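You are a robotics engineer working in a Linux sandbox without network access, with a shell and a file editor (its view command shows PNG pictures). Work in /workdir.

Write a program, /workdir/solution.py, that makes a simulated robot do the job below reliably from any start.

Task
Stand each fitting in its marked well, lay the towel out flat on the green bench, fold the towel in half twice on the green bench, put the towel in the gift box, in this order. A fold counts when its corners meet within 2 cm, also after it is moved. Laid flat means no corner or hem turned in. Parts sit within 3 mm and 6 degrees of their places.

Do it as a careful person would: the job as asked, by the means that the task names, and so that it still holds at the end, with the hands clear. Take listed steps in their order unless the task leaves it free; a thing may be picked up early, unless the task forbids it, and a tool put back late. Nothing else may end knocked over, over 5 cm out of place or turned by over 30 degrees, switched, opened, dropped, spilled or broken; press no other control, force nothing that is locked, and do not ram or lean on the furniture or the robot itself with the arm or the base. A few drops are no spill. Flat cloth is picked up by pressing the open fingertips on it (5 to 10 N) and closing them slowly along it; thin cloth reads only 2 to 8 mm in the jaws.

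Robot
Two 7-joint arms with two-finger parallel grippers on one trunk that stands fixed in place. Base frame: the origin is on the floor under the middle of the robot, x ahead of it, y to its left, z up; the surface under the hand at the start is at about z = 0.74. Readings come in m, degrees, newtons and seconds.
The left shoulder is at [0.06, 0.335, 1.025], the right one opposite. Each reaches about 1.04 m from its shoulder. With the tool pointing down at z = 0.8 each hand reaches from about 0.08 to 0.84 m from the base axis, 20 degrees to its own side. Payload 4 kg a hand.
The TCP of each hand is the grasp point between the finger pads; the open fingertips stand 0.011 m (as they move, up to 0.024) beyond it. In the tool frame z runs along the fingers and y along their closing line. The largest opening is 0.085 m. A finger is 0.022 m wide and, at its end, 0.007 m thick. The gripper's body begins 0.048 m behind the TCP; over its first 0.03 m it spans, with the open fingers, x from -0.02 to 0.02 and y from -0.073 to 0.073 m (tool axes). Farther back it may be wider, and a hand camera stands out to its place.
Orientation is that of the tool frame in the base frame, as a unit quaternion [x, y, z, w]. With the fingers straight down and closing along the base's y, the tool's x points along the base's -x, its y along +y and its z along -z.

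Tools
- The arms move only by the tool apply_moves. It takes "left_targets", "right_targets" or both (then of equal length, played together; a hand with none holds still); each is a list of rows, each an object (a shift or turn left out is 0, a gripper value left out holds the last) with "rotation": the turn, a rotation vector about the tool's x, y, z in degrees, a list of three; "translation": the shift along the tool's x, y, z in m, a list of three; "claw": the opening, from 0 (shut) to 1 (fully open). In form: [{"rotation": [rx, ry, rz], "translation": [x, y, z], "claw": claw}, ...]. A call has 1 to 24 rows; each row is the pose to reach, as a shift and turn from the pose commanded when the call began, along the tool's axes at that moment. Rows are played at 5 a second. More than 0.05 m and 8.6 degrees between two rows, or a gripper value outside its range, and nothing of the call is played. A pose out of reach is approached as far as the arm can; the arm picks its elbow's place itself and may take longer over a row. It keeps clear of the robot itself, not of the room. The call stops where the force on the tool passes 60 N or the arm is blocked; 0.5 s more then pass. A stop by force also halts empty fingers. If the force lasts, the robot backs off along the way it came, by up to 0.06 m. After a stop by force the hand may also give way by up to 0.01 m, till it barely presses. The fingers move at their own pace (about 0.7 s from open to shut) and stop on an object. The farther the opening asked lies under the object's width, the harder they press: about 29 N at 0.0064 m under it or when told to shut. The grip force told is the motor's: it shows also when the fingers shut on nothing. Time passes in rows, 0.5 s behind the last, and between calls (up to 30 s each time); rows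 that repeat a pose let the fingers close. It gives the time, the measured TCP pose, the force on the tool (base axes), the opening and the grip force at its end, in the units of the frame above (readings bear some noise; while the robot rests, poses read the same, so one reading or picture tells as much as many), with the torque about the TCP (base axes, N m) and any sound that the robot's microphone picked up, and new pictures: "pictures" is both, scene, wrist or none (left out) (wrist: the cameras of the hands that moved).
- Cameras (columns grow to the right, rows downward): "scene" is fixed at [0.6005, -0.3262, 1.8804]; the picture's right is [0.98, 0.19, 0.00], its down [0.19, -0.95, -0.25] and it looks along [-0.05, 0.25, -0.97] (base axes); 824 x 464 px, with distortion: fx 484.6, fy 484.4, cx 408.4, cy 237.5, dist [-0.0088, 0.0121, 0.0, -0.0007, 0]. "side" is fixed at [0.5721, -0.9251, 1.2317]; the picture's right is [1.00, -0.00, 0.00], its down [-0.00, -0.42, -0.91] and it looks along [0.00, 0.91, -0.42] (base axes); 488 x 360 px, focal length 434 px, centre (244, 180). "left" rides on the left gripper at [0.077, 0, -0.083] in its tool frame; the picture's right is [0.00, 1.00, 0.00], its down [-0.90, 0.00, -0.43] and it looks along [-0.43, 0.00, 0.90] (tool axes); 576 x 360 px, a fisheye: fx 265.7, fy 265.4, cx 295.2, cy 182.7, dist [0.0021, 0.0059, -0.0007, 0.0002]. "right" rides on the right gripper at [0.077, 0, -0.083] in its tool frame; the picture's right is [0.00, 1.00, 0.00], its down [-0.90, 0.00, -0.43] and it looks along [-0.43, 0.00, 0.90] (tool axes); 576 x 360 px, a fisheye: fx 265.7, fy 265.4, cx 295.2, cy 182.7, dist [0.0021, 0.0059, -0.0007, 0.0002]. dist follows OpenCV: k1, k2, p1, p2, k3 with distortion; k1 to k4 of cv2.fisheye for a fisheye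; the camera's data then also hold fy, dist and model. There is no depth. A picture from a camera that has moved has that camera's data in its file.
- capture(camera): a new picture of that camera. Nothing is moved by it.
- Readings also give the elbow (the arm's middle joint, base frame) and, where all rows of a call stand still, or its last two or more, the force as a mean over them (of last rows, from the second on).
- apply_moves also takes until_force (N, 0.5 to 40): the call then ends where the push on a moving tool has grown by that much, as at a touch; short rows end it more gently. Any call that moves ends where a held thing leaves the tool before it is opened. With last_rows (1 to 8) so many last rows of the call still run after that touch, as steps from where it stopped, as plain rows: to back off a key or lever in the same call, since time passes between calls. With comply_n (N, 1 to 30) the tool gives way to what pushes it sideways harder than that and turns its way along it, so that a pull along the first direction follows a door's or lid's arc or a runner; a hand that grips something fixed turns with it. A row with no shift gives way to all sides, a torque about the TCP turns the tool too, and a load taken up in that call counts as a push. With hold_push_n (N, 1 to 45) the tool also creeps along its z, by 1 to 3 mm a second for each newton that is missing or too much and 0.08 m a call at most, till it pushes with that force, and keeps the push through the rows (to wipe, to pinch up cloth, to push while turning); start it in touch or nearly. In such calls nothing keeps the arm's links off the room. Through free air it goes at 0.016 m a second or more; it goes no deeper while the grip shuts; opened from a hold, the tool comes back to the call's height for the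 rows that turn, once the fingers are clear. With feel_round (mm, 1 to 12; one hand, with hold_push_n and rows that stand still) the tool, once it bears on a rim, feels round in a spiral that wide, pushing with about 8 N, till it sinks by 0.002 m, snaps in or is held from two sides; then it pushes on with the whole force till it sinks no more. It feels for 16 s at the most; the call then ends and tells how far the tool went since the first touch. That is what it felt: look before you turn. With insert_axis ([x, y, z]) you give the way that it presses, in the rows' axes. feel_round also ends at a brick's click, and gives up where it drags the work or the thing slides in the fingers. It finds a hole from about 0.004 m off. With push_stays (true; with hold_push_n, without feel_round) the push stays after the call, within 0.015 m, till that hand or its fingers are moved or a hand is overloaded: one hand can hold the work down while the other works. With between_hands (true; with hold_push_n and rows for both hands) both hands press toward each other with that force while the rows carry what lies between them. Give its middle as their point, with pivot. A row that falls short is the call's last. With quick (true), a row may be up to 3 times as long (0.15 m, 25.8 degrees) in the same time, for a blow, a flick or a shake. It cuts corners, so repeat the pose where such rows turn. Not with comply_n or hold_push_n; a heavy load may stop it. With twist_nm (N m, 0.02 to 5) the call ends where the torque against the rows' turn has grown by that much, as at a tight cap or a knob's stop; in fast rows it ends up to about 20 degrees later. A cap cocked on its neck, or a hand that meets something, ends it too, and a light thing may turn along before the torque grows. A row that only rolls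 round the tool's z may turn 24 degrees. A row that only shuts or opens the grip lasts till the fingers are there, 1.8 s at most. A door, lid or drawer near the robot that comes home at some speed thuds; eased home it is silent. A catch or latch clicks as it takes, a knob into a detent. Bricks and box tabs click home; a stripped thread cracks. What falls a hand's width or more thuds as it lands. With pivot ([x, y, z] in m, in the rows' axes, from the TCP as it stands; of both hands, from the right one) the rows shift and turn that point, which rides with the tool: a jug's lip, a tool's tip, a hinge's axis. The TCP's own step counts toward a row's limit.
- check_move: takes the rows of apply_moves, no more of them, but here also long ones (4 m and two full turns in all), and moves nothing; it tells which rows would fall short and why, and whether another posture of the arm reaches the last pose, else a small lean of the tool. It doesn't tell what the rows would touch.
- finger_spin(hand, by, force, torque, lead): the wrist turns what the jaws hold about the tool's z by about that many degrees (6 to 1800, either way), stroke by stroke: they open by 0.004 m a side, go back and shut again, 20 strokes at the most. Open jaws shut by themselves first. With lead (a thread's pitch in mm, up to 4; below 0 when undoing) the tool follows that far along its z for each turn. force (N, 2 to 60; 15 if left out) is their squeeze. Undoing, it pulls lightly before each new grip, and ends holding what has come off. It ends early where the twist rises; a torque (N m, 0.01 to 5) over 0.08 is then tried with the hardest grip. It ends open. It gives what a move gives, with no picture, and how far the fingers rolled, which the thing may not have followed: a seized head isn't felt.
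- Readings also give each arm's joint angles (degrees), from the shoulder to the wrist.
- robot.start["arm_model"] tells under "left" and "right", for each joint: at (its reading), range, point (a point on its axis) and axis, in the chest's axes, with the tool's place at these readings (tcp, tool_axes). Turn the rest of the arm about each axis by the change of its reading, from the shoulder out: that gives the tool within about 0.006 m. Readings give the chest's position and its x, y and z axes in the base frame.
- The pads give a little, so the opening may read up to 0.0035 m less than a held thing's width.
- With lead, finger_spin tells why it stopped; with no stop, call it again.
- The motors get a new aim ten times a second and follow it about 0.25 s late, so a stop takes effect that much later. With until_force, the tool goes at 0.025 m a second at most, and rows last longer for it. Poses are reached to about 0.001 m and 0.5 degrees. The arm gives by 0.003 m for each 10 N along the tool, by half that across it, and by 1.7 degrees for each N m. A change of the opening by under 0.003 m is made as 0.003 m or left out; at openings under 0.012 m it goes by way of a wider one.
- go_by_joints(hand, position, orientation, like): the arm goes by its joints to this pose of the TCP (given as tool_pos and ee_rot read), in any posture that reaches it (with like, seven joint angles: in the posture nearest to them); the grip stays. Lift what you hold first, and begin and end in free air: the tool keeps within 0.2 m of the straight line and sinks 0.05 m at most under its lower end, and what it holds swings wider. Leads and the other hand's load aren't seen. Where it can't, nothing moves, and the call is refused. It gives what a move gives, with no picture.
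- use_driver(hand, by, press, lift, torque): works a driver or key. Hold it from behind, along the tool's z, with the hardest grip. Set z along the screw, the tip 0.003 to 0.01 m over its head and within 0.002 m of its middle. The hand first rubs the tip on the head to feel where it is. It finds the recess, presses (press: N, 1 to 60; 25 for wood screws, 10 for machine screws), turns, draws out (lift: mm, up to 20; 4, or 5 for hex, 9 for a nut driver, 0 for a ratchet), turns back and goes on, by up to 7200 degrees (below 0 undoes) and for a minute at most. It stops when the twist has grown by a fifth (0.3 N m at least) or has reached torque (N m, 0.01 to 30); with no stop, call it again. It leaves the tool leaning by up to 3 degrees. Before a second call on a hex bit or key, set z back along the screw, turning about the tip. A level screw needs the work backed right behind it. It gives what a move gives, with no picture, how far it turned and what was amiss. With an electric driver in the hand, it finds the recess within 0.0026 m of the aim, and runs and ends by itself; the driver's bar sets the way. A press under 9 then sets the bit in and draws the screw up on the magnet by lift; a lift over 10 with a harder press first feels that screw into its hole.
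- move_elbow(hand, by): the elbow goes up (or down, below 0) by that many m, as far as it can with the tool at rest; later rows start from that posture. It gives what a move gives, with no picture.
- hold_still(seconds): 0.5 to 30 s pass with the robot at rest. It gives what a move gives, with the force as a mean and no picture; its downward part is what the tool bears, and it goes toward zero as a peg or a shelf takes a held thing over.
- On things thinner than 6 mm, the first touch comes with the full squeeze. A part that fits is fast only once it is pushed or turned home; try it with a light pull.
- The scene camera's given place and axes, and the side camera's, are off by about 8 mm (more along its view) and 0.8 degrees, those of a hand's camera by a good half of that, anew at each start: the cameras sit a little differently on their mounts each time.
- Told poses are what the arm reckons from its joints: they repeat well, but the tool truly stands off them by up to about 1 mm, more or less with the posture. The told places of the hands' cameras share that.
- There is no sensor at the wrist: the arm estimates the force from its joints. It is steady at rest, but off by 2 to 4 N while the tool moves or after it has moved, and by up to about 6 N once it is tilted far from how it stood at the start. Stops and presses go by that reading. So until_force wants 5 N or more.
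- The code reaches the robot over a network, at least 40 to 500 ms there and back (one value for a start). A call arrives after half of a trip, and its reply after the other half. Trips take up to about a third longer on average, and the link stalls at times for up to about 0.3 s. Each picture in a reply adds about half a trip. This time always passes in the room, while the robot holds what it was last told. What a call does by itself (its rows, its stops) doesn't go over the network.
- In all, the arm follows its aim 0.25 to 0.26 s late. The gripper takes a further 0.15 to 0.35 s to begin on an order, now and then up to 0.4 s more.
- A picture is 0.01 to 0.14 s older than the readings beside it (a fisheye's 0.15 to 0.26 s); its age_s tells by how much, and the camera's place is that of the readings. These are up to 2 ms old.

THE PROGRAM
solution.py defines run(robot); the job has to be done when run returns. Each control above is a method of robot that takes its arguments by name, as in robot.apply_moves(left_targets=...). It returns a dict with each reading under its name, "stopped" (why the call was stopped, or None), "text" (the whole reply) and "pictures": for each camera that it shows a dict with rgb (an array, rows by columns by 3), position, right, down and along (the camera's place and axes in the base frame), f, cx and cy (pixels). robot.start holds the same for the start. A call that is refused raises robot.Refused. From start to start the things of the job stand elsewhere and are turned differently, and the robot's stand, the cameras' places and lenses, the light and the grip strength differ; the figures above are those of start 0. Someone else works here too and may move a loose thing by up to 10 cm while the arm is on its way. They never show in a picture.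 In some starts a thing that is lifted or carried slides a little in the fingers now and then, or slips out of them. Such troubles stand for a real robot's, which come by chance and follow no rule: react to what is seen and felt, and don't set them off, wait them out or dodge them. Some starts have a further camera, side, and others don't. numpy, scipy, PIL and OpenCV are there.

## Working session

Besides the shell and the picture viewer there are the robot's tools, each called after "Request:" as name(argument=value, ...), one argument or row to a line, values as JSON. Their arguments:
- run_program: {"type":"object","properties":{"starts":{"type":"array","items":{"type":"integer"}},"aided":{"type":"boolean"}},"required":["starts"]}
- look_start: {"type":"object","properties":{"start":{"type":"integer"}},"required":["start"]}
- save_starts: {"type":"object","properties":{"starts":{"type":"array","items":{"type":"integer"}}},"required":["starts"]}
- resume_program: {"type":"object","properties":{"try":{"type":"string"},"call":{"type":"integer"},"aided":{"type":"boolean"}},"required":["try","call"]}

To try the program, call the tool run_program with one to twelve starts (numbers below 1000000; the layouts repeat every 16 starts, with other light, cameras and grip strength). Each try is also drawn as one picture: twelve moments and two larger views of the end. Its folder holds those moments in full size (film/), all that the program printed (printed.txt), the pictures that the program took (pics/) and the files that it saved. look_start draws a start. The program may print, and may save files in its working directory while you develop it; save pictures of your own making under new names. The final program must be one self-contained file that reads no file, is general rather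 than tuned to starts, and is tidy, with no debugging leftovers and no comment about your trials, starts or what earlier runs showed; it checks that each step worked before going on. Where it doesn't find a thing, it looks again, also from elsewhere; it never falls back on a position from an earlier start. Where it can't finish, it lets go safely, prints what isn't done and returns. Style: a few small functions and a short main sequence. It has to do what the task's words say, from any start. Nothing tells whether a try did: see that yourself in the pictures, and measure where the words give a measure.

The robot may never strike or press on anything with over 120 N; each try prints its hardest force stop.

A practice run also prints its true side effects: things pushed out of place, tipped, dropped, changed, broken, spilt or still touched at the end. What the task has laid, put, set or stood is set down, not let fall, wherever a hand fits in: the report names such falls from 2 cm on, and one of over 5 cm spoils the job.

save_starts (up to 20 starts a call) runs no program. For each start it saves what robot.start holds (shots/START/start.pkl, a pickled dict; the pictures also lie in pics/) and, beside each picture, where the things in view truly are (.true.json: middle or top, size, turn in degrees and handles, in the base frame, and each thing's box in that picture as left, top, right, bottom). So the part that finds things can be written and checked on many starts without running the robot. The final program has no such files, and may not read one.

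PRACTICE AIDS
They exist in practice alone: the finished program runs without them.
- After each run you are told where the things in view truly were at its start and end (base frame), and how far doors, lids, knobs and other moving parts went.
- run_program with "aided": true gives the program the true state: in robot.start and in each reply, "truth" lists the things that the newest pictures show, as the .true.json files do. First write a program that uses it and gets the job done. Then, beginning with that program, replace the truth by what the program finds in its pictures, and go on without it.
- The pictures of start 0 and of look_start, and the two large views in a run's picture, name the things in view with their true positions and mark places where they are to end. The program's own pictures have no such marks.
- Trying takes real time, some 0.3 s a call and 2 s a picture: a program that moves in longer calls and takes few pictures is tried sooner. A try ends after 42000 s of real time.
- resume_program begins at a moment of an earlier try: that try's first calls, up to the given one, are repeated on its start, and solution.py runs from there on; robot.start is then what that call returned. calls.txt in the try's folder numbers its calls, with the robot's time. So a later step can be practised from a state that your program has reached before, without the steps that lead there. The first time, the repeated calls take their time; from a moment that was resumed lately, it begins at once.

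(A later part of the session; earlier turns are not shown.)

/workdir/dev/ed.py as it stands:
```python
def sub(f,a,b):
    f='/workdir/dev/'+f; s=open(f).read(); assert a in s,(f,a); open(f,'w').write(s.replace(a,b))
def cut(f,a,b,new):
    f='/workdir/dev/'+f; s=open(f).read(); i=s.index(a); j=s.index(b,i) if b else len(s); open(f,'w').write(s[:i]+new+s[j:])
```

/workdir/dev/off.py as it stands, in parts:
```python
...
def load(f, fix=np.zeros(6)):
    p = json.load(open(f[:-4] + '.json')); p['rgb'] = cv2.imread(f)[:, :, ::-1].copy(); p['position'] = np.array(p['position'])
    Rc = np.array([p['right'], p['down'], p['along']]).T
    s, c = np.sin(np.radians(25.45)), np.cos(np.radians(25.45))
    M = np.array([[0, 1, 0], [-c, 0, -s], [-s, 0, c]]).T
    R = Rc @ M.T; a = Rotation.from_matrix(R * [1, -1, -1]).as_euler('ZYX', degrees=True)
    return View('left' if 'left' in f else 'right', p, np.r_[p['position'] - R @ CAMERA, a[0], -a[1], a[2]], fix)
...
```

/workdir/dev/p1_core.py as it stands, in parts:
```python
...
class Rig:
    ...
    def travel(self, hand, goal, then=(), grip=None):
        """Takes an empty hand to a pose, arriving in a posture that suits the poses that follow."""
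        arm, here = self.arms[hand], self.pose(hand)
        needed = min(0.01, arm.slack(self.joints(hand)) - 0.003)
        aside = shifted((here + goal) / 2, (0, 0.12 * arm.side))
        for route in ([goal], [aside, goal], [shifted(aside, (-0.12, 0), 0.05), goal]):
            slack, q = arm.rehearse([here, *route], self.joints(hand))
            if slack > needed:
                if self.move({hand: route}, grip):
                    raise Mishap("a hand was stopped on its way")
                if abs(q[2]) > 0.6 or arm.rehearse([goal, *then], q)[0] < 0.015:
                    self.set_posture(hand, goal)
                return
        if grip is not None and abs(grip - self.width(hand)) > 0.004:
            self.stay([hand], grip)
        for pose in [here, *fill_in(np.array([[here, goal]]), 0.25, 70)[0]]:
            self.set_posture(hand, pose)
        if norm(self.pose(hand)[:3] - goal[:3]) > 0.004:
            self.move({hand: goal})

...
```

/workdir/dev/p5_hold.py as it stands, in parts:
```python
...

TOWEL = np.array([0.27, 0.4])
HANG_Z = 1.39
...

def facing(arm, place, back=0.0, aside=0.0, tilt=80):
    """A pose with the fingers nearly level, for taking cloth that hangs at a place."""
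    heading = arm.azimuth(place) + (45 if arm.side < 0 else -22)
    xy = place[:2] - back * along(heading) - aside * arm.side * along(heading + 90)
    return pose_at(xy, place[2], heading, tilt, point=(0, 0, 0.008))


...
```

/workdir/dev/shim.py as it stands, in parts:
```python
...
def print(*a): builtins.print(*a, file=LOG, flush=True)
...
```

```bash
cd /workdir; cat dev/p6_towel.py dev/shim.py dev/e6.py dev/e7.py
```

```text
# ---------------------------------------------------------------- laying flat, folding, boxing

def survey_towel(rig, site):
    """The towel's outline, with both hands out of the way."""
    rig.park("right")
    outline = scan(rig, "left", site, site.middle)
    show(rig, outline)
    return outline


def has_size(outline, size, under, over):
    """Whether an outline is a full rectangle of about some size."""
    if outline.area < 0.9 * size.prod():
        return False
    found = outline.rectangle()[2]
    return (found > size - under).all() and (found < size + over).all() and abs(outline.area / found.prod() - 1) < 0.05


def is_flat(outline):
    return has_size(outline, TOWEL, (0.012, 0.022), 0.012) and sum(corner.clean for corner in outline.corners()) == 4


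def pinch_tip(rig, hand, outline, tip):
    """Takes a narrow tip of the towel by closing across it."""
    inward = unit(outline.grid.xy[outline.mask & (norm(outline.grid.xy - tip) < 0.06)].mean(0) - tip)
    pose = pinch_pose(rig.arms[hand], tip + 0.028 * inward, along(bearing(inward) + 90))
    print('TIP', tip, inward, pose)
    pinch(rig, hand, pose, 0.07, 0.005 * inward)


def pinch_corner(rig, hand, corner, toward):
    """Takes a corner by a pleat across the edge that leads toward a place."""
    held, other = sorted(corner.edges, key=lambda edge: edge @ (corner.point - toward))
    pose = pinch_pose(rig.arms[hand], corner.point + 0.025 * held + 0.016 * other, held, 0)
    print('CORNER', hand, corner.point, held, other, pose)
    pinch(rig, hand, pose, 0.034, 0.015 * held)


def open_edge(outline, last):
    """The corners, by hand, of a long edge with no cloth over it, rather not the one laid last; or None."""
    found = []
    for corner, partner in itertools.permutations(outline.corners(), 2):
        line = partner.point - corner.point
        edge = max(corner.edges, key=lambda way: way @ line)
        if corner.clean and 0.33 < norm(line) < 0.425 and abs(line[1]) > 0.24 and edge @ unit(line) > 0.9:
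            seam = outline.seam(corner.point + 0.1 * edge, edge)
            print('EDGE?', corner.point, partner.point, round(partner.angle), partner.clean, 'seam %.0f' % (seam * 1e4))
            merit = norm(line) + 0.05 * partner.clean + 0.3 * abs(corner.point[0] + line[0] / 2 - last)
            found.append((merit + (seam > 0.0065), (corner, partner)[::-1 if line[1] > 0 else 1]))
    merit, pair = max(found, key=lambda entry: entry[0], default=(0, None))
    return dict(zip(HANDS, pair)) if merit > 1 else None


def spread_by_edge(rig, site, outline, corners):
    """Lifts the towel by the corners of a long edge and draws it out; gives where along x that edge ends."""
    square = [hand for hand, corner in corners.items() if corner.clean or 70 < corner.angle < 115]
    for hand, corner in corners.items():
        if hand in square:
            pinch_corner(rig, hand, corner, corners[OTHER[hand]].point)
        else:
            pinch_tip(rig, hand, outline, corner.point)
    left, right = (corner.point for corner in corners.values())
    away = cross(left - right, outline.middle - right) > 0
    span = norm(rig.tip("left") - rig.tip("right"))
    if len(square) == 2:
        span = min(span + 0.025, TOWEL[1] - 0.082)
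    print('EDGE', away, norm(rig.tip("left") - rig.tip("right")), span)
    end = site.middle + (0.15 if away else -0.135, 0)
    lay_between(rig, end, 0 if away else 180, 0.25, span)
    for hand, arm in rig.arms.items():
        if hand in square:
            unpinch(rig, hand, 0.04, (0, 0.02 * arm.side))
        else:
            release(rig, [hand])
    return end[0]


def spread_heap(rig, site, outline, attempt):
    """Hangs the towel from hand to hand till two opposite corners are held, and lays it down by them."""
    tips = sorted(outline.corners(), key=lambda c: c.angle / 3000 - norm(c.point - outline.middle) - 0.1 * c.clean)
    tips = [corner.point for corner in tips[:2]] + [outline.line[norm(outline.line - outline.middle).argmax()]]
    pinch_tip(rig, "left", outline, tips[attempt % len(tips)])
    hang(rig, site, "left")
    for turn, lower in enumerate(("right", "left") * 2):
        span = take_lowest(rig, lower) - 0.005
        print('SPAN', span)
        if span > 0.405 - 0.01 * turn or turn == 3:
            break
        hand_over(rig, site, lower, span)
    places = half_level(rig, lower, span)
    carry(rig, {hand: reaching(arm, places[hand][:2], places[hand][2], arm.azimuth(places[hand]))
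                for hand, arm in rig.arms.items()})
    lay_between(rig, site.middle + (0.13, -0.01), 0, 0.23, span, {"left": -35, "right": 35}, low=0.025)
    release(rig, HANDS)


def fetch_towel(rig, site):
    """Brings the towel back to the free part of the bench from wherever it lies."""
    rig.park("left")
    for spot in (site.box[:2], site.hanging, site.box[:2] + (0.25, 0)):
        outline = scan(rig, "right", site, spot)
        free = in_compartment(site.box, outline.grid.xy, -0.045) | ~in_box(site.box, outline.grid.xy, 0.045)
        depth = ndimage.distance_transform_edt(outline.mask) * outline.grid.cell * free
        if depth.max() > 0.01:
            place = outline.grid.place(np.unravel_index(depth.argmax(), depth.shape))
            pinch(rig, "right", pinch_pose(rig.arms["right"], place, along(90)), 0.07, np.zeros(2), 10)
            lay(rig, {"right": site.middle - (0.06, 0.05)}, along(180), 0.2, {"right": 45}, low=0.03, path=HIGH)
            release(rig, ["right"], 0.06)
            return
    raise Mishap("the towel isn't in sight")


def recover(rig, site):
    """Sets down what the hands still hold, and opens them."""
    for hand in HANDS:
        if not holds(rig, [hand]):
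            rig.stay([hand], OPEN)
            rig.lift([hand], max(0.9 - rig.tip(hand)[2], 0.0))
            rig.park(hand)
    held = [hand for hand in HANDS if holds(rig, [hand])]
    if held and max(rig.tip(hand)[2] for hand in held) > 0.8:
        span = norm(rig.tip("left") - rig.tip("right")) if len(held) > 1 else 0.0
        for z in (1.2, BENCH_Z + 0.04):
            rig.move({hand: reaching(rig.arms[hand], site.middle + (0, rig.arms[hand].side * span / 2), z,
                                     rig.arms[hand].azimuth(site.middle)) for hand in held})
    if held:
        release(rig, held)


def lay_flat(rig, site):
    """Spreads the towel till it lies flat; gives its outline."""
    relays, last = None, site.middle[0]
    for attempt in range(24):
        try:
            outline = survey_towel(rig, site)
            if is_flat(outline):
                return outline
            if rig.reply['clock'] > CUT: break
            if outline.area < 0.01 or in_box(site.box, outline.line, -0.01).any():
                fetch_towel(rig, site)
                continue
            worth = relays == 0 or outline.area > 0.6 * TOWEL.prod() and (relays or 0) < 5
            corners = worth and open_edge(outline, last)
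            if corners:
                relays = (relays or 0) + 1
                last = spread_by_edge(rig, site, outline, corners)
            else:
                relays = None
                spread_heap(rig, site, outline, attempt // 2)
                relays = 0
        except Mishap as e:
            print('MISHAP', e); snap(rig)
            recover(rig, site)
    raise Failed("the towel isn't flat")


def fold_lengthwise(rig, site, outline):
    """Lifts the towel by both ends of its long middle line and lays it down doubled."""
    centre, (across, length), _ = outline.rectangle()
    corners = np.array([corner.point for corner in outline.corners() if corner.clean])
    for hand, arm in rig.arms.items():
        outward = length * np.sign(length[1]) * arm.side
        end = corners[(corners - centre) @ outward > 0].mean(0) + 0.004 * across * np.sign(across[0])
        pinch(rig, hand, pinch_pose(arm, end - 0.022 * outward, along(bearing(across) + SKEW), -90), 0.04, 0.004 * outward)
    span = norm(rig.tip("left") - rig.tip("right")) + 0.003
    lay_between(rig, site.middle - (0.06, 0), 180, 0.135, span)
    release(rig, HANDS, 0.03)


def pinch_end(rig, hand, outline, side, opening, step):
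    """Takes all layers of the folded towel at its left or right end; gives the way out of that end."""
    centre, (_, length), size = outline.rectangle()
    outward = length * np.sign(length[1]) * side
    place = centre + (size[1] / 2 - opening / 2 + 0.008) * outward
    pinch(rig, hand, pinch_pose(rig.arms[hand], place, outward, 0), opening, -0.45 * opening * outward, 11, step)
    return outward


def fold_across(rig, site, outline):
    """Carries the left end of the doubled towel over to the right end."""
    outward = pinch_end(rig, "left", outline, 1, 0.06, 0.007)
    start = rig.pose("left")
    way = (2 * (outline.rectangle()[0] - rig.tip("left")[:2]) @ outward + 0.011) * outward
    snap(rig)
    arc = ((0.05, 0.03), (0.5, 0.125), (0.85, 0.065), (1, 0.016))
    carry(rig, {"left": [shifted(start, share * way, up) for share, up in arc]}, 0.02)
    snap(rig)
    rig.stay(["left"], 0.04)
    end = rig.pose("left")
    rig.move({"left": [shifted(end, -0.06 * outward, 0.003), shifted(end, -0.07 * outward, 0.08)]}, step=0.012)


def box_towel(rig, site, outline):
    """Lifts the folded towel by its open end and lays it into the compartment."""
    follow_box(rig, site)
    pinch_end(rig, "right", outline, -1, 0.08, 0.013)
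    snap(rig)
    way = along(site.box[2] + 180)
    end = on_box(site.box, COMPARTMENT - (0.035, 0))
    lay(rig, {"right": end}, way, 0.15, {"right": site.box[2] - 90}, low=0.022, path=OVER_RIM)
    rig.move({"right": [shifted(rig.pose("right"), 0.025 * share * way) for share in (0.3, 0.6, 1, 1)]}, [0.035, 0.05, 0.065])
    snap(rig)
    rig.lift(["right"], 0.09)


# ---- development shim
import time, pickle, os, sys, builtins
np.set_printoptions(precision=4, suppress=True, linewidth=200)
LOG = open('log.txt', 'w')
def print(*a): builtins.print(*a, file=LOG, flush=True)
class Spy:
    def __init__(s, robot): s.r = robot; s.start = robot.start; s.Refused = robot.Refused; s.n = 0; s.log = []; s.truth = robot.start.get('truth'); s.lastT = None
    def __getattr__(s, name):
        f = getattr(s.r, name)
        def call(**kw):
            t = time.time(); s.n += 1
            try: L = f(**kw)
            except s.Refused as e: print(s.n, name, 'REFUSED', e); raise
            fr = sys._getframe(1); who = []
            while fr and fr.f_code.co_name != 'run': who.append(fr.f_code.co_name); fr = fr.f_back
            who = [w for w in who if w not in ('move', 'stay')][:2]
            o = []
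            for h in HANDS:
                if h + '_targets' in kw or kw.get('hand') == h:
                    a = Rotation.from_matrix(Rotation.from_quat(L[h + '_ee_rot']).as_matrix() * [1, -1, -1]).as_euler('ZYX', degrees=True) * [1, -1, 1]
                    o.append('%s %.4f %.4f %.4f h%.0f t%.0f r%.0f w%.1f F%.0f,%.0f,%.0f' % (h[0].upper(), *L[h + '_tool_pos'], *a, L[h + '_width'] * 1000, *L[h + '_ft_force']))
            print(s.n, '%.0fs(%.0f)' % (L.get('clock', 0), time.time() - t), '<'.join(who), *o, '!' + L['stopped'][15:75] if L['stopped'] else '', 'PIC' if L.get('pictures') else '')
            if 'feel_round' in kw: print('   ', L['text'].splitlines()[-2:])
            for c, p in (L.get('pictures') or {}).items():
                os.makedirs('v', exist_ok=True); cv2.imwrite('v/%03d_%s.png' % (s.n, c), p['rgb'][..., ::-1])
                import json; json.dump({k: np.array(v).tolist() for k, v in p.items() if k != 'rgb'}, open('v/%03d_%s.json' % (s.n, c), 'w'))
            if L.get('truth'):
                s.truth = L['truth'] + [x for x in s.truth or [] if x['name'] not in [y['name'] for y in L['truth']]]
                for x in L['truth']:
                    if x['name'] == 'towel' and x['own_corners'] != s.lastT: s.lastT = x['own_corners']; print('      T', str(x['own_corners']).replace('0.', '.').replace(', ', ' '), x['lies_open'], x['top_z'])
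            if name != 'capture': s.log.append((s.n, {k: v for k, v in L.items() if k not in ('pictures', 'text')}))
            return L
        return call
def begin(robot):
    spy = Spy(robot); rig = Rig(spy); return spy, rig
def save_state(rig, name, **kw):
    pickle.dump(dict(arms={h: a.__dict__ for h, a in rig.arms.items()}, fix=rig.camera_fix, heading=dict(rig.heading), call=rig.robot.n, reply={k: v for k, v in rig.reply.items() if k != 'pictures'}, **kw), open(name + '.pkl', 'wb'))
    print('STATE', name, rig.robot.n)
def resume(robot):
    import glob
    spy = Spy(robot); best = None
    r = robot.hold_still(seconds=0.5)
    for f in glob.glob('/workdir/runs/*/*.pkl'):
        if f.endswith('log.pkl'): continue
        s = pickle.load(open(f, 'rb'))
        if 'arms' not in s or 'box' not in s: continue
        d = abs(s['reply']['clock'] - r['clock']) / 100 + sum(np.abs(np.array(s['reply'][h + '_joint angles']) - r[h + '_joint angles']).sum() for h in HANDS)
        if best is None or d < best[0]: best = d, f, s
    d, f, s = best; print('RESUME', f, d, r['clock'], s['reply']['clock'])
    rig = Rig.__new__(Rig); rig.robot = spy; rig.arms = {}
    for h in HANDS: rig.arms[h] = Arm.__new__(Arm); rig.arms[h].__dict__.update(s['arms'][h])
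    rig.heading, rig.camera_fix = s['heading'], s['fix']; spy.n = s['call'] + 1; rig.note(r)
    return spy, rig, s['bench'], s['box'], os.path.basename(f)[:-4]
def snap(rig):
    for cam in ('scene', 'side'):
        try: rig.robot.capture(camera=cam)
        except rig.robot.Refused: pass
def show(rig, o):
    if o.area < .005: print('OUTLINE none'); return
    c, ax, size = o.rectangle()
    print('OUTLINE area %.3f' % (o.area / .108), 'c', c, 'ang %.0f' % wrap(bearing(ax[0]), 180), 'size', size, [(c.point.round(3).tolist(), round(c.angle), int(c.clean)) for c in o.corners()])
def snap(rig):
    for cam in ('scene', 'side'):
        if cam in rig.robot.start['pictures']: rig.robot.capture(camera=cam)
def show(rig, o):
    if o.area < .005: print('OUTLINE none'); return
    c, ax, size = o.rectangle()
    print('OUTLINE area %.3f' % (o.area / .108), 'c', c, 'ang %.0f' % wrap(bearing(ax[0]), 180), 'size', size, [(c.point.round(3).tolist(), round(c.angle), int(c.clean)) for c in o.corners()])
def run(robot):
    spy, rig = begin(robot)
    try:
        bench, box = survey(rig)
        print('bench', bench.ravel(), 'box', box, 'fix', rig.camera_fix)
        stand_fittings(rig, bench, box)
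        site = Site(bench, box)
        save_state(rig, 'fit', bench=bench, box=box)
        o = lay_flat(rig, site); snap(rig)
        save_state(rig, 'flat', bench=bench, box=box)
        fold_lengthwise(rig, site, o)
        o = survey_towel(rig, site); snap(rig)
        save_state(rig, 'fold1', bench=bench, box=box)
        fold_across(rig, site, o)
        o = survey_towel(rig, site); snap(rig)
        save_state(rig, 'fold2', bench=bench, box=box)
        box_towel(rig, site, o); rig.park('left')
        show(rig, scan(rig, 'right', site, box[:2], .33)); rig.park('right'); snap(rig)
    except (Failed, Mishap) as e:
        builtins.print('FAILED', e); print('FAILED', e)
    pickle.dump(spy.log, open('log.pkl', 'wb'))
def run(robot):
    spy, rig, bench, box, stage = resume(robot)
    site = Site(bench, box)
    try:
        o = survey_towel(rig, site)
        if stage == 'flat':
            fold_lengthwise(rig, site, o)
            o = survey_towel(rig, site); snap(rig)
            save_state(rig, 'fold1', bench=bench, box=box); stage = 'fold1'
        if stage == 'fold1':
            fold_across(rig, site, o)
            o = survey_towel(rig, site); snap(rig)
            save_state(rig, 'fold2', bench=bench, box=box)
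        box_towel(rig, site, o); rig.park('left')
        show(rig, scan(rig, 'right', site, box[:2], .33)); rig.park('right'); snap(rig)
    except (Failed, Mishap) as e:
        builtins.print('FAILED', e); print('FAILED', e); snap(rig)
```

```bash
cd /workdir; cat dev/mock.py /tmp/t8.py /tmp/t9.py; cat dev/ed.py dev/off.py dev/lg.sh dev/sm.sh dev/tops.py; cat /tmp/st.py
```

```text
exec(open('/workdir/dev/off.py').read())
VERB="V" in sys.argv
class Mock:
    class Refused(Exception): pass
    def __init__(s,cx,cy,st=0):
        s.start=pickle.load(open(f'/workdir/shots/{st}/start.pkl','rb')); s.arms={h:Arm(s.start,h) for h in HANDS}
        s.q={h:np.radians(s.start[h+'_joint angles']) for h in HANDS}; s.w={h:OPEN for h in HANDS}; s.t=0; s.worst=(9,''); s.n=0
        s.bench=np.array([[cx-.3,cy-.465],[cx+.3,cy+.465]]); s.box=np.array([cx-.14,cy-.215,0])
        for a in s.arms.values(): a.walls=s.bench[1]
    def reply(s):
        r={'stopped':None,'pictures':{}}
        for h in HANDS:
            p,R,_,_=s.arms[h].forward(s.q[h]); r[h+'_tool_pos']=p; r[h+'_ee_rot']=Rotation.from_matrix(R).as_quat(); r[h+'_width']=max(s.w[h],.008); r[h+'_joint angles']=np.degrees(s.q[h])
        return r
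    def who(s):
        fr=sys._getframe(2); w=[]
        while fr: w.append(fr.f_code.co_name); fr=fr.f_back
        return '<'.join([x for x in w if x not in('move','stay','carry','<module>')][:2])
    def apply_moves(s,**kw):
        hs=[h for h in HANDS if h+'_targets' in kw]; o={h:s.arms[h].forward(s.q[h])[:2] for h in hs}; least=9; jump=0
        for i in range(len(kw[hs[0]+'_targets'])):
            for h in hs:
                r=kw[h+'_targets'][i]; p=o[h][0]+o[h][1]@r['translation']; R=o[h][1]@Rotation.from_rotvec(r['rotation'],degrees=True).as_matrix()
                if 'until_force' in kw: p[2]=max(p[2],.765)
                a=Rotation.from_matrix(R*[1,-1,-1]).as_euler('ZYX',degrees=True)*[1,-1,1]
                q=s.arms[h].solve(s.q[h],np.r_[p,a]); assert q is not None
                jump=max(jump,np.abs(q-s.q[h]).max()); s.q[h]=q; s.w[h]=r.get('claw',s.w[h]/OPEN)*OPEN
            least=min(least,*[s.arms[h].slack(s.q[h],s.arms[OTHER[h]].balls(s.q[OTHER[h]])) for h in hs]); s.t+=.2
        s.t+=.6; s.worst=min(s.worst,(least,s.who()))
        if VERB or least<0.01 or jump>.6: builtins.print('   ',s.who(),'%.3f jump%.0f'%(least,np.degrees(jump)),*[(h[0],np.degrees(s.q[h]).round().astype(int).tolist()) for h in hs])
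        return s.reply()
    def move_elbow(s,hand,by):
        a=s.arms[hand]; p,R,_,_=a.forward(s.q[hand]); pose=np.r_[p,Rotation.from_matrix(R*[1,-1,-1]).as_euler('ZYX',degrees=True)*[1,-1,1]]
        for e in np.linspace(s.q[hand][2],0,6):
            q=a.solve(s.q[hand],pose,e)
            if q is not None: s.q[hand]=q
        s.t+=2; return s.reply()
    def go_by_joints(s,hand,like,**kw):
        d=np.abs(np.radians(like)-s.q[hand]).max(); s.q[hand]=np.radians(like); s.t+=2+2*d
        if VERB: builtins.print('    JOINTS',hand,np.round(like))
        return s.reply()
import builtins
def snap(rig): pass
def mockrig(cx,cy):
    m=Mock(cx,cy); rig=Rig(m); rig.note(m.reply())
    for a in rig.arms.values(): a.walls=m.bench[1]
    rig.move({"left": pose_at((0.5, 0.22), 1.05, 0, 25), "right": pose_at((0.5, -0.18), 1.05, 0, 25)}, OPEN)
    for h in HANDS: rig.park(h)
    class V: pass
    def look(h):
        v=V(); p=rig.pose(h); v.position=p[:3]+axes_of(p)@CAMERA; return v
    rig.look=look
    return m,rig,Site(m.bench,m.box)
BENCHES=[(.485,.02),(.485,.12),(.56,.07),(.635,.02),(.635,.12)]
exec(open('/workdir/dev/mock.py').read())
def print(*a): pass
def show(*a): pass
class Fake(Outline):
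    def __init__(s,pts,bench):
        s.grid=Grid(bench[0]-.02,bench[1],.0015); m=np.zeros(s.grid.xy.shape[:2],np.uint8)
        cv2.fillPoly(m,[np.round((np.array(pts)-s.grid.low)/s.grid.cell).astype(np.int32)[:,::-1]],1); s.mask=m>0; s.area=s.mask.sum()*s.grid.cell**2; s.bare=np.ones_like(s.mask); s.line=s.trace()
def rect(c,a,b,ang=0): return c+np.array([[-a,-b],[a,-b],[a,b],[-a,b]])/2@along(np.array([ang,ang+90]))
import traceback
_scan=scan
def scan(rig,hand,site,centre,distance=.42):
    for sh in (0,-.3*distance): rig.look_at(hand,centre+(sh,0),distance)
    return NEXT()
def stage(name,f):
    m.worst=(9,''); t=m.t
    try: f()
    except Mishap as e: builtins.print('  MISHAP',name,e,[f.name for f in traceback.extract_tb(e.__traceback__)][2:]); recover(rig,site)
    builtins.print('  ',name,'t %.0f'%(m.t-t),'%.3f %s'%m.worst)
if __name__=='__main__':
  for cx,cy in BENCHES:
    m,rig,site=mockrig(cx,cy); builtins.print(cx,cy); B=m.bench
    for L in (.17,.27,.36,.46):
        hanging_tips=lambda v,u: [(v.position,rig.tip('left')+(.01,-.02,-L-.02))]
        def NEXT():
            g=rig.tip('right')[:2]; return Fake([g,g+(0,.45),g+.37*along(124)],B)
        stage('heap%.2f'%L,lambda:(survey_towel(rig,site),spread_heap(rig,site,Fake(rect(site.middle+(.05,0),.15,.15,20),B),0)))
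    for ang in (-15,15):
        NEXT=lambda:Fake(rect(site.middle,.27,.4,ang)+np.array([[0,1],[0,0],[0,0],[0,-1]])*ang*.0007,B)
        stage('edge',lambda:spread_by_edge(rig,site,*long_edge(survey_towel(rig,site))))
    NEXT=lambda:Fake(rect(site.middle,.27,.4,5),B)
    stage('fold1',lambda:fold_lengthwise(rig,site,survey_towel(rig,site)))
    NEXT=lambda:Fake(rect(site.middle+(.06,-.11),.4,.135,3),B)
    stage('fold2',lambda:fold_across(rig,site,survey_towel(rig,site)))
    NEXT=lambda:Fake(rect(site.middle-(.02,.11),.2,.135,5),B)
    stage('box',lambda:(lambda o:(box_towel(rig,site,o),rig.park('left'),scan(rig,'right',site,site.box[:2],.33),rig.park('right')))(survey_towel(rig,site)))
__name__='x'
exec(open('/tmp/t8.py').read())
CUT=1e9; SKEW=12
Fake.middle=property(lambda s:s.grid.xy[s.mask].mean(0)); Fake.seam=lambda s,*a:1
follow_box=lambda rig,site:(rig.park('left'),rig.look_at('right',site.box[:2],.36))
for cx,cy in [BENCHES[int(k)] for k in sys.argv[1]]:
    m,rig,site=mockrig(cx,cy); builtins.print(cx,cy); B=m.bench
    if 'h' in sys.argv[2]:
      for Ls in ([.15,.3,.36,.43],[.25,.43],[.43]):
        st={'k':0,'up':'left'}
        def hanging_tips(v,u):
            up='left' if rig.tip('left')[2]>rig.tip('right')[2] else 'right'
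            if up!=st['up']: st['k']+=1; st['up']=up
            return [(v.position,rig.tip(up)+(.01,-.02,-Ls[st['k']]-.02))]
        NEXT=lambda:Fake(rect(site.middle+(.05,0),.15,.15,20),B)
        stage('heap%s'%Ls,lambda:spread_heap(rig,site,survey_towel(rig,site),0))
    if 'e' in sys.argv[2]:
      for sg in (1,-1):
        g=site.middle+(.13,-.01); NEXT=lambda:Fake([g+(0,-.23*sg),g+(0,.23*sg),g+(-.21,.085*sg)][::sg],B)
        stage('W',lambda:(lambda o:spread_by_edge(rig,site,o,open_edge(o,.5)))(survey_towel(rig,site)))
      for ang in (-15,15):
        NEXT=lambda:Fake(rect(site.middle,.27,.4,ang),B)
        stage('edge',lambda:(lambda o:spread_by_edge(rig,site,o,open_edge(o,.5+ang*.01)))(survey_towel(rig,site)))
    if 'f' in sys.argv[2]:
      NEXT=lambda:Fake(rect(site.middle,.27,.4,5),B)
      stage('fold1',lambda:fold_lengthwise(rig,site,survey_towel(rig,site)))
      NEXT=lambda:Fake(rect(site.middle,.135,.4,3),B)
      stage('fold2',lambda:fold_across(rig,site,survey_towel(rig,site)))
      NEXT=lambda:Fake(rect(site.middle-(0,.1),.135,.2,5),B)
      stage('box',lambda:(lambda o:(box_towel(rig,site,o),rig.park('left'),scan(rig,'right',site,site.box[:2],.33),rig.park('right')))(survey_towel(rig,site)))
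      NEXT=lambda:Fake(rect(site.box[:2]+(0,.04),.2,.135,5),B)
      stage('fetch',lambda:(survey_towel(rig,site),fetch_towel(rig,site)))
    if 'u' in sys.argv[2]:
      rig.park('left')
      for p,w in ((np.array((cx+.2,cy-.05)),20),(np.array((cx+.2,cy-.3)),180),(np.array((cx+.05,cy-.38)),-100),(np.array((cx+.05,cy)),130)):
        stage('upright',lambda:set_upright(rig,'right','plug',p,w))
        for i in (0,3):
            h,ps=plan_carry(rig,site,'plug',p,wells_of(site.box)[i]); builtins.print('     ',h,'%.3f'%rig.arms[h].rehearse(ps)[0],ps[-1][3:5].round(),len(ps))
def sub(f,a,b):
    f='/workdir/dev/'+f; s=open(f).read(); assert a in s,(f,a); open(f,'w').write(s.replace(a,b))
def cut(f,a,b,new):
    f='/workdir/dev/'+f; s=open(f).read(); i=s.index(a); j=s.index(b,i) if b else len(s); open(f,'w').write(s[:i]+new+s[j:])
import json, glob, pickle, sys, os, time
for f in sorted(glob.glob('/workdir/dev/p[0-9]_*.py')): exec(compile(open(f).read(), f, 'exec'))
np.set_printoptions(precision=4, suppress=True, linewidth=200)
def load(f, fix=np.zeros(6)):
    p = json.load(open(f[:-4] + '.json')); p['rgb'] = cv2.imread(f)[:, :, ::-1].copy(); p['position'] = np.array(p['position'])
    Rc = np.array([p['right'], p['down'], p['along']]).T
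    s, c = np.sin(np.radians(25.45)), np.cos(np.radians(25.45))
    M = np.array([[0, 1, 0], [-c, 0, -s], [-s, 0, c]]).T
    R = Rc @ M.T; a = Rotation.from_matrix(R * [1, -1, -1]).as_euler('ZYX', degrees=True)
    return View('left' if 'left' in f else 'right', p, np.r_[p['position'] - R @ CAMERA, a[0], -a[1], a[2]], fix)
def truth(st):
    T = {}
    for c in ('scene', 'left', 'right', 'side'):
        try: ts = json.load(open(f'/workdir/shots/{st%16}/pics/000_{c}.true.json'))['things']
        except FileNotFoundError: continue
        for t in ts:
            k = t['name'] + ('_top' if 'top' in t else ''); p = tuple(t.get('centre', t.get('top'))[:2])
            if p not in T.setdefault(k, []): T[k].append(p)
    return {k: np.array(v) for k, v in T.items()}
def up(img): return np.ascontiguousarray(np.clip(img, 0, 255).astype(np.uint8)[::-1, ::-1, ::-1])
#!/bin/bash
# usage: lg.sh dir [from-pattern]
awk -v p="${2:-STATE fit}" 'f{print} index($0,p){f=1}' $1/log.txt | grep -v 'travel<\|set_posture\|look<\|snap' | sed 's/array//g; s/np.float64//g; s/(right hand)//; s/(left hand)//; s/ 0\./ ./g; s/-0\./-./g' | cut -c1-${3:-170}
#!/bin/bash
for d in "$@"; do echo -n "== ${d##*start}: "; grep -E 'MISHAP|SPAN|OUTLINE|STATE|TIP|CORNER|REFUSED|held thing left' $d/log.txt | awk '{ if ($1=="OUTLINE") printf "%s ", substr($3,2,3); else if ($1=="SPAN") printf "S%.2f ", $2; else if ($1=="MISHAP") printf "[%s] ", substr($0,8); else if ($1=="STATE") printf "<%s %s> ", $2,$3; else if (index($0,"held thing")) printf "{slip %s %s} ",$1,$3; else printf "%s ", substr($1,1,1)} END {print ""}'; done
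exec(open('/workdir/dev/off.py').read())
# usage: tops.py out cols rundir...   top-down pictures of every scan
out,cols=sys.argv[1],int(sys.argv[2]); ims=[]
for d in sys.argv[3:]:
    L=open(d+'/log.txt').read().splitlines(); last=[]
    st=int(d.rstrip('/').split('start')[-1].split('_')[0]); T=truth(st); tb=T['green bench_top'][0]
    g=Grid((tb[0]-.33,tb[1]-.16),(tb[0]+.24,tb[1]+.47),.0021)
    for l in L:
        if 'PIC' in l and 'look' in l: last.append(int(l.split()[0]))
        if l.startswith('OUTLINE'):
            V=[load(glob.glob(d+'/v/%03d_*t.png'%n)[0]) for n in last[-2:]]
            im=V[0].colours(g.xy,CLOTH_Z); s=V[1].sees(g.xy,CLOTH_Z)&~V[0].sees(g.xy,CLOTH_Z); im[s]=V[1].colours(g.xy,CLOTH_Z)[s]
            im=up(im*1.15); cv2.putText(im,'%d:%d'%(st,last[-1]),(3,14),0,.5,(255,255,255),1); ims.append(im)
h,w=np.min([i.shape[:2] for i in ims],0); M=np.zeros((h*((len(ims)+cols-1)//cols),w*cols,3),np.uint8)
for k,i in enumerate(ims): M[k//cols*h:k//cols*h+h,k%cols*w:k%cols*w+w]=i[:h,:w]
cv2.imwrite(out,M)
import sys,re,numpy as np
for d in sys.argv[1:]:
    L=open(d+'/log.txt').read().splitlines(); print('==',d)
    T=None;O=None
    for l in L+['STATE end']:
        if l.strip().startswith('T '): T=l.strip()
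        if l.startswith('OUTLINE'): O=l[:90]
        if l.startswith('STATE') and 'fit' not in l: print(' ',l[6:],T,'\n     ',O)
```

```bash
cd /workdir; python3 - <<'E'
import sys; sys.path.insert(0,'dev')
from ed import *
sub('p1_core.py','            if slack > needed:\n','            if slack > max(needed, -0.05):\n')
E
time python3 /tmp/t9.py 0 h V 2>&1 | head -80
```

```text
    mockrig 0.085 jump11 ('l', [6, 3, -10, 104, 2, 50, -3]) ('r', [3, 5, -20, 102, 7, 51, -12])
    mockrig 0.091 jump12 ('l', [10, 3, -11, 104, 12, 50, -26]) ('r', [8, 6, -20, 102, 17, 52, -36])
    travel<park 0.052 jump7 ('l', [-3, -4, 3, 100, 0, 84, 6])
    travel<park 0.164 jump10 ('r', [-12, 0, -6, 103, -1, 68, 6])
0.485 0.02
    travel<look_at 0.079 jump8 ('l', [8, -6, -11, 117, -3, 44, 4])
    travel<look_at 0.077 jump5 ('l', [11, -9, -14, 114, -4, 60, 6])
    travel<pinch 0.082 jump8 ('l', [9, 36, -1, 90, 1, 54, -75])
    pinch<pinch_tip 0.109 jump4 ('l', [9, 42, -1, 94, 1, 44, -75])
    pinch<pinch_tip 0.112 jump1 ('l', [9, 46, -1, 95, 1, 39, -75])
    pinch<pinch_tip 0.113 jump0 ('l', [10, 46, -1, 95, 1, 39, -76])
    pinch<pinch_tip 0.114 jump1 ('l', [9, 45, -1, 95, 1, 40, -76])
    hang<spread_heap 0.070 jump6 ('l', [18, 16, -15, 55, 8, 77, -33])
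    hang<spread_heap 0.078 jump3 ('l', [21, 14, -23, 54, 11, 53, -5])
    travel<take_lowest 0.088 jump15 ('r', [-24, 46, -6, 100, -81, 79, 146])
    find_lowest<take_lowest 0.117 jump0 ('r', [-24, 46, -6, 100, -81, 79, 146])
    find_lowest<take_lowest 0.089 jump6 ('r', [-25, 36, -7, 118, -83, 78, 153])
    take_lowest<spread_heap 0.081 jump3 ('l', [18, 11, -23, 73, 10, 37, -6])
    find_lowest<take_lowest 0.097 jump6 ('r', [-24, 46, -6, 101, -81, 78, 146])
    find_lowest<take_lowest 0.089 jump6 ('r', [-25, 36, -7, 118, -83, 78, 153])
    take_lowest<spread_heap 0.101 jump3 ('l', [18, 11, -21, 87, 13, 23, -10])
    find_lowest<take_lowest 0.097 jump6 ('r', [-24, 46, -6, 100, -81, 78, 146])
    find_lowest<take_lowest 0.089 jump6 ('r', [-25, 36, -7, 118, -83, 78, 153])
    find_lowest<take_lowest 0.110 jump7 ('r', [-25, 40, -6, 99, -81, 80, 137])
    find_lowest<take_lowest 0.120 jump6 ('r', [-27, 28, -7, 115, -82, 80, 142])
    take_lowest<spread_heap 0.063 jump2 ('r', [-14, 35, -11, 104, -91, 67, 138])
    take_lowest<spread_heap 0.063 jump0 ('r', [-14, 35, -11, 104, -91, 67, 138])
    hand_over<spread_heap 0.064 jump16 ('l', [-11, 13, -34, 85, -47, 36, 63]) ('r', [-10, 17, -3, 78, -64, 73, 87])
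    hand_over<spread_heap 0.071 jump0 ('l', [-11, 13, -34, 85, -47, 36, 63])
    hand_over<spread_heap 0.069 jump18 ('l', [0, 16, 0, 128, -115, 61, 147])
    hang<hand_over 0.064 jump15 ('r', [25, 12, -1, 46, 0, 72, 1])
    travel<take_lowest 0.042 jump6 ('l', [1, 38, 0, 124, -118, 71, 165])
    find_lowest<take_lowest 0.042 jump0 ('l', [1, 38, 0, 124, -118, 71, 165])
    find_lowest<take_lowest 0.019 jump4 ('l', [8, 30, -3, 136, -129, 70, 170])
    find_lowest<take_lowest 0.045 jump6 ('l', [2, 29, -2, 119, -114, 63, 151])
    find_lowest<take_lowest 0.063 jump4 ('l', [8, 19, -5, 129, -125, 58, 155])
    take_lowest<spread_heap 0.074 jump3 ('l', [16, 31, -7, 108, -127, 48, 151])
    take_lowest<spread_heap 0.096 jump0 ('l', [16, 31, -7, 108, -127, 48, 151])
    hand_over<spread_heap 0.067 jump14 ('l', [10, 8, -1, 89, -60, 42, 71]) ('r', [-13, 15, -1, 80, -65, 74, 88])
    hand_over<spread_heap 0.132 jump0 ('r', [-13, 15, -1, 80, -65, 74, 88])
    hand_over<spread_heap 0.116 jump10 ('r', [-29, 26, 1, 110, -82, 85, 136])
    hang<hand_over 0.080 jump13 ('l', [39, 13, 5, 54, -3, 53, 2])
    travel<take_lowest 0.115 jump5 ('r', [-21, 46, -3, 101, -83, 81, 146])
    find_lowest<take_lowest 0.115 jump0 ('r', [-21, 46, -3, 101, -83, 81, 146])
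    find_lowest<take_lowest 0.088 jump6 ('r', [-22, 36, -3, 118, -84, 80, 153])
    find_lowest<take_lowest 0.098 jump6 ('r', [-23, 45, -2, 100, -83, 81, 145])
    find_lowest<take_lowest 0.094 jump6 ('r', [-24, 35, -2, 117, -84, 80, 151])
    take_lowest<spread_heap 0.099 jump2 ('r', [-11, 40, -7, 106, -95, 70, 146])
    take_lowest<spread_heap 0.116 jump0 ('r', [-11, 40, -7, 106, -95, 70, 146])
    hand_over<spread_heap 0.084 jump12 ('l', [9, 8, -2, 89, -59, 42, 71]) ('r', [-11, 15, 2, 80, -66, 75, 88])
    hand_over<spread_heap 0.094 jump0 ('l', [9, 8, -2, 89, -59, 42, 71])
    hand_over<spread_heap 0.058 jump18 ('l', [-5, 14, 1, 131, -113, 63, 147])
    hang<hand_over 0.064 jump15 ('r', [26, 12, 0, 46, -1, 72, 1])
    travel<take_lowest 0.041 jump6 ('l', [0, 38, -1, 124, -118, 71, 165])
    find_lowest<take_lowest 0.041 jump0 ('l', [0, 38, -1, 124, -118, 71, 165])
    find_lowest<take_lowest 0.018 jump4 ('l', [7, 30, -4, 136, -129, 69, 171])
    find_lowest<take_lowest 0.011 jump5 ('l', [2, 49, -1, 121, -122, 74, 172])
    find_lowest<take_lowest -0.017 jump5 ('l', [9, 42, -5, 134, -133, 75, 179])
    take_lowest<spread_heap -0.010 jump3 ('l', [16, 48, -7, 112, -137, 61, 169])
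    take_lowest<spread_heap 0.023 jump0 ('l', [16, 48, -7, 112, -137, 61, 169])
    spread_heap<<lambda> 0.023 jump28 ('l', [-1, 44, -61, 55, -138, -89, 158]) ('r', [11, 16, 7, 44, -4, 90, 2])
    lay<lay_between -0.197 jump6 ('l', [0, -13, 10, 118, -178, -75, 224]) ('r', [42, 7, -13, 100, 2, 73, -20])
    lay<lay_between -0.209 jump4 ('l', [0, 47, 9, 85, -189, -48, 227]) ('r', [30, 55, 5, 68, -5, 58, 11])
    release<spread_heap -0.208 jump0 ('l', [0, 47, 9, 85, -189, -48, 227]) ('r', [30, 55, 5, 68, -5, 58, 11])
    lift<release -0.206 jump4 ('l', [0, 40, 10, 81, -187, -60, 226]) ('r', [30, 49, 5, 63, -4, 69, 10])
   heap[0.15, 0.3, 0.36, 0.43] t 121 -0.209 lay<lay_between
    travel<park 0.098 jump8 ('r', [14, -1, 19, 103, -1, 68, 6])
    travel<look_at -0.203 jump0 ('l', [0, 40, 10, 81, -187, -60, 226])
    travel<look_at -0.195 jump11 ('l', [22, -6, 1, 117, -180, -44, 181])
    JOINTS left [ 33.  -7.  11. 117.   2.  44.  -1.]
    JOINTS left [ 42.  -9.  11. 115.   2.  59.  -2.]
    travel<pinch 0.062 jump6 ('l', [25, 37, 25, 91, -18, 56, -59])
    pinch<pinch_tip 0.129 jump4 ('l', [23, 44, 22, 95, -21, 46, -56])
    pinch<pinch_tip 0.129 jump1 ('l', [22, 47, 21, 96, -23, 42, -55])
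    pinch<pinch_tip 0.129 jump0 ('l', [23, 47, 21, 96, -23, 42, -56])
    pinch<pinch_tip 0.134 jump1 ('l', [23, 46, 21, 96, -22, 43, -56])
    hang<spread_heap 0.072 jump6 ('l', [38, 15, 16, 56, -4, 77, -26])
    hang<spread_heap 0.080 jump3 ('l', [41, 13, 8, 54, -4, 53, 3])
    travel<take_lowest 0.085 jump17 ('r', [-7, 47, 19, 101, -90, 94, 147])
    find_lowest<take_lowest 0.091 jump0 ('r', [-7, 47, 19, 101, -90, 94, 147])
real	0m4.998s
user	0m5.110s
sys	0m0.085s
```

```bash
cd /workdir; python3 - <<'E'
import sys; sys.path.insert(0,'dev')
from ed import *
sub('p5_hold.py','(45 if arm.side < 0 else -22)','(45 if arm.side < 0 else OFF)')
sub('p5_hold.py','aside=0.0, tilt=80)','aside=0.0, tilt=TILT)')
sub('p5_hold.py','TOWEL = np','import os; OFF=float(os.environ.get("OFF",-35)); TILT=float(os.environ.get("TILT",70))\nTOWEL = np')
E
for o in -28 -35 -42; do for t in 65 72; do echo OFF $o TILT $t; OFF=$o TILT=$t python3 /tmp/t9.py 0134 h 2>&1 | grep -E 'heap\[|MISHAP|Error' | awk '{printf "%s %s | ", $(NF-1), substr($NF,1,9)} END {print ""}'; done; done
```

```text
OFF -28 TILT 65
0.032 take_lowe | 0.039 lift<rele | 0.039 lift<rele | 0.034 take_lowe | 0.039 lift<rele | 0.040 lay<lay_b | 0.031 take_lowe | 0.039 lay<lay_b | 0.039 lay<lay_b | 0.032 take_lowe | 0.039 lift<rele | 0.039 lay<lay_b | 
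OFF -28 TILT 72
0.040 lift<rele | 0.040 lift<rele | 0.040 lift<rele | 0.026 find_lowe | 0.024 find_lowe | 0.040 lay<lay_b | 0.036 hand_over | 0.039 lay<lay_b | 0.040 lay<lay_b | 0.040 lift<rele | 0.039 find_lowe | 0.040 lay<lay_b | 
OFF -35 TILT 65
0.032 take_lowe | 0.039 lift<rele | 0.039 lift<rele | 0.034 take_lowe | 0.039 lift<rele | 0.040 lay<lay_b | 0.025 hand_over | 0.039 lay<lay_b | 0.039 lay<lay_b | 0.032 take_lowe | 0.039 lift<rele | 0.040 lay<lay_b | 
OFF -35 TILT 72
0.029 hand_over | 0.030 hand_over | 0.040 lift<rele | 0.039 lift<rele | 0.039 lift<rele | 0.040 lay<lay_b | 0.026 hand_over | 0.037 hand_over | 0.040 lay<lay_b | 0.040 lift<rele | 0.040 lift<rele | 0.040 lay<lay_b | 
OFF -42 TILT 65
0.024 hand_over | 0.024 hand_over | 0.039 lift<rele | 0.034 take_lowe | 0.039 lift<rele | 0.040 lay<lay_b | 0.020 hand_over | 0.029 hand_over | 0.039 lay<lay_b | 0.032 take_lowe | 0.039 lift<rele | 0.040 lay<lay_b | 
OFF -42 TILT 72
0.010 hand_over | 0.011 hand_over | 0.040 lift<rele | 0.034 hand_over | 0.035 hand_over | 0.040 lay<lay_b | 0.016 hand_over | 0.016 hand_over | 0.040 lay<lay_b | 0.039 lift<rele | 0.039 lift<rele | 0.040 lay<lay_b | 
```

```bash
cd /workdir; for o in -32 -35; do for t in 75; do echo OFF $o TILT $t; OFF=$o TILT=$t python3 /tmp/t9.py 01234 h 2>&1 | grep -E 'heap\[|MISHAP|Error' | awk '{printf "%s %s | ", $(NF-1), substr($NF,1,9)} END {print ""}'; done; done; bash dev/sm.sh runs/008_*; cat runs/008_start1/printed.txt | tail -30
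```

```text
OFF -32 TILT 75
0.035 hand_over | 0.035 hand_over | 0.041 lift<rele | 0.026 find_lowe | 0.025 find_lowe | 0.041 lay<lay_b | 0.040 lift<rele | 0.040 lift<rele | 0.041 lift<rele | 0.029 hand_over | 0.040 lay<lay_b | 0.040 lay<lay_b | 0.035 hand_over | 0.040 lift<rele | 0.041 lay<lay_b | 
OFF -35 TILT 75
0.025 hand_over | 0.026 hand_over | 0.041 lift<rele | 0.039 find_lowe | 0.038 find_lowe | 0.041 lay<lay_b | 0.040 lift<rele | 0.040 lift<rele | 0.041 lift<rele | 0.026 hand_over | 0.033 hand_over | 0.040 lay<lay_b | 0.040 lift<rele | 0.040 lift<rele | 0.041 lay<lay_b | 
== 0: <fit 84> .19 T S0.25 .25 .28 T S0.29 .49 .49 T S0.41 .63 C .79 C C .98 <flat 288> .51 <fold1 314> .27 <fold2 339> {slip 343 pinch<pinch_across} .28 
== 1: <fit 84> .18 T S0.19 .31 T S0.38 .69 .71 C C .96 C C .98 <flat 236> .51 <fold1 262> .29 <fold2 287> .30 
== 11: {slip 55 stand_fitting<stand_fittings} 
== 13: <fit 86> .18 T S0.26 .21 .24 T S0.27 .49 .52 T S0.37 .58 C .55 T S0.40 .58 C .85 
== 14: <fit 89> .20 T S0.18 .41 T S0.28 .31 .34 T S0.41 .54 C .83 C C .97 <flat 289> .51 <fold1 315> .29 <fold2 340> .31 
== 15: <fit 89> .19 T S0.23 .32 T S0.34 .44 .45 T S0.40 .45 C .91 C {slip 246 lift<pinch} [the pinch took no cloth] .90 C C .97 C C .98 C C .99 <flat 341> .50 <fold1 367> .27 <fold2 392> .28 
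== 2: <fit 89> .18 T S0.20 .30 T S0.42 .54 C .42 T {slip 211 pinch<pinch_tip} S0.42 .54 .55 T S0.43 .54 .56 T S0.43 .54 .56 
== 3: <fit 88> .18 T [the hanging corner wasn't caught] .17 T S0.37 .33 .36 T S0.39 .41 .40 T S0.37 .57 C .44 T {slip 299 pinch<pinch_tip} S0.42 .45 C .46 
== 4: <fit 88> .19 T S0.16 .32 T [the hanging corner wasn't caught] .21 T S0.36 .31 .31 T S0.41 .44 C .76 T S0.41 .54 C .83 
== 5: {slip 31 pick_fitting<stand_fitting} {slip 92 stand_fitting<stand_fittings} 
== 7: <fit 90> .19 T S0.44 .46 C .82 T S0.42 .46 C .91 C C .98 <flat 243> .51 <fold1 269> .27 <fold2 294> .28 
== 8: <fit 84> .21 T S0.44 .39 .38 T S0.37 .49 C .82 T S0.42 .45 C .78 T S0.44 .44 C .93 C C .98 <flat 348> .51 <fold1 374> .29 <fold2 399> .32 
```

```bash
cd /workdir; python3 - <<'E'
import sys; sys.path.insert(0,'dev')
from ed import *
sub('p5_hold.py','else OFF)','else -33)')
sub('p5_hold.py','tilt=TILT)','tilt=75)')
cut('p5_hold.py','import os; OFF','TOWEL = np','')
E
python3 /tmp/st.py runs/009_start1 runs/010_start7; ls runs/010_start7; cat runs/010_start7/printed.txt | tail; python3 -c "
import json;d=json.load(open('/workdir/shots/0/pics/000_scene.true.json'));print([t for t in d['things'] if t['name'] in('towel','gift box')]); print([k for k in d if k!='things'])"
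```

```text
== runs/009_start1
  fold1 266 T [[.531 .373 .744] [.539 .369 .749] [.537 -.018 .748] [.527 -.016 .743]] 0.5 0.774 
      OUTLINE area 0.511 c [0.4701 0.1773] ang -1 size [0.1381 0.3946] [([0.398, -0.024], 85, 1)
  fold2 289 T [[.531 -.029 .761] [.535 -.043 .754] [.541 -.03 .748] [.53 -.029 .743]] 0.27 0.772 
      OUTLINE area 0.273 c [0.4703 0.0591] ang 0 size [0.1395 0.2078] [([0.394, -0.046], 82, 1),
  end T [[.303 -.218 .762] [.29 -.22 .748] [.308 -.226 .75] [.311 -.214 .747]] 0.25 0.78 
      OUTLINE area 0.268 c [ 0.3935 -0.152 ] ang -87 size [0.1433 0.1988] []
== runs/010_start7
  fold1 273 T [[.575 .086 .745] [.582 .089 .753] [.579 .473 .75] [.571 .473 .743]] 0.51 0.767 
      OUTLINE area 0.511 c [0.5123 0.2772] ang 0 size [0.1377 0.3945] [([0.451, 0.071], 90, 1), 
  fold2 296 T [[.573 .084 .745] [.58 .085 .752] [.573 .072 .758] [.565 .09 .762]] 0.26 0.789 
      OUTLINE area 0.266 c [0.5156 0.1731] ang -4 size [0.1404 0.2036] [([0.447, 0.079], 102, 1)
  end T [[.523 -.095 .747] [.408 -.121 .747] [.392 -.118 .748] [.411 -.118 .76]] 0.25 0.795 
      OUTLINE area 0.292 c [ 0.5129 -0.0546] ang 88 size [0.1407 0.225 ] []
calls.txt
film
film.png
fold1.pkl
fold2.pkl
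log.txt
pics
printed.txt
solution.py
v
[{'name': 'towel', 'centre': [0.485, 0.258, 0.765], 'corners': [[0.387, 0.316, 0.758], [0.51, 0.184, 0.759], [0.605, 0.2, 0.746], [0.466, 0.373, 0.743]], 'top_z': 0.806, 'own_corners': [[0.466, 0.373, 0.743], [0.498, 0.294, 0.743], [0.605, 0.2, 0.746], [0.473, 0.363, 0.761]], 'lies_open': 0.2, 'box': [376, 89, 454, 160]}, {'name': 'gift box', 'top': [0.445, -0.108, 0.744], 'size': [0.179, 0.242], 'yaw': -90.0}, {'name': 'gift box', 'centre': [0.445, -0.145, 0.757], 'size': [0.262, 0.25, 0.035], 'yaw': -90.0, 'tilt': 0, 'foot_top_z': [0.74, 0.775], 'box': [295, 214, 424, 341]}]
['time_s']
```

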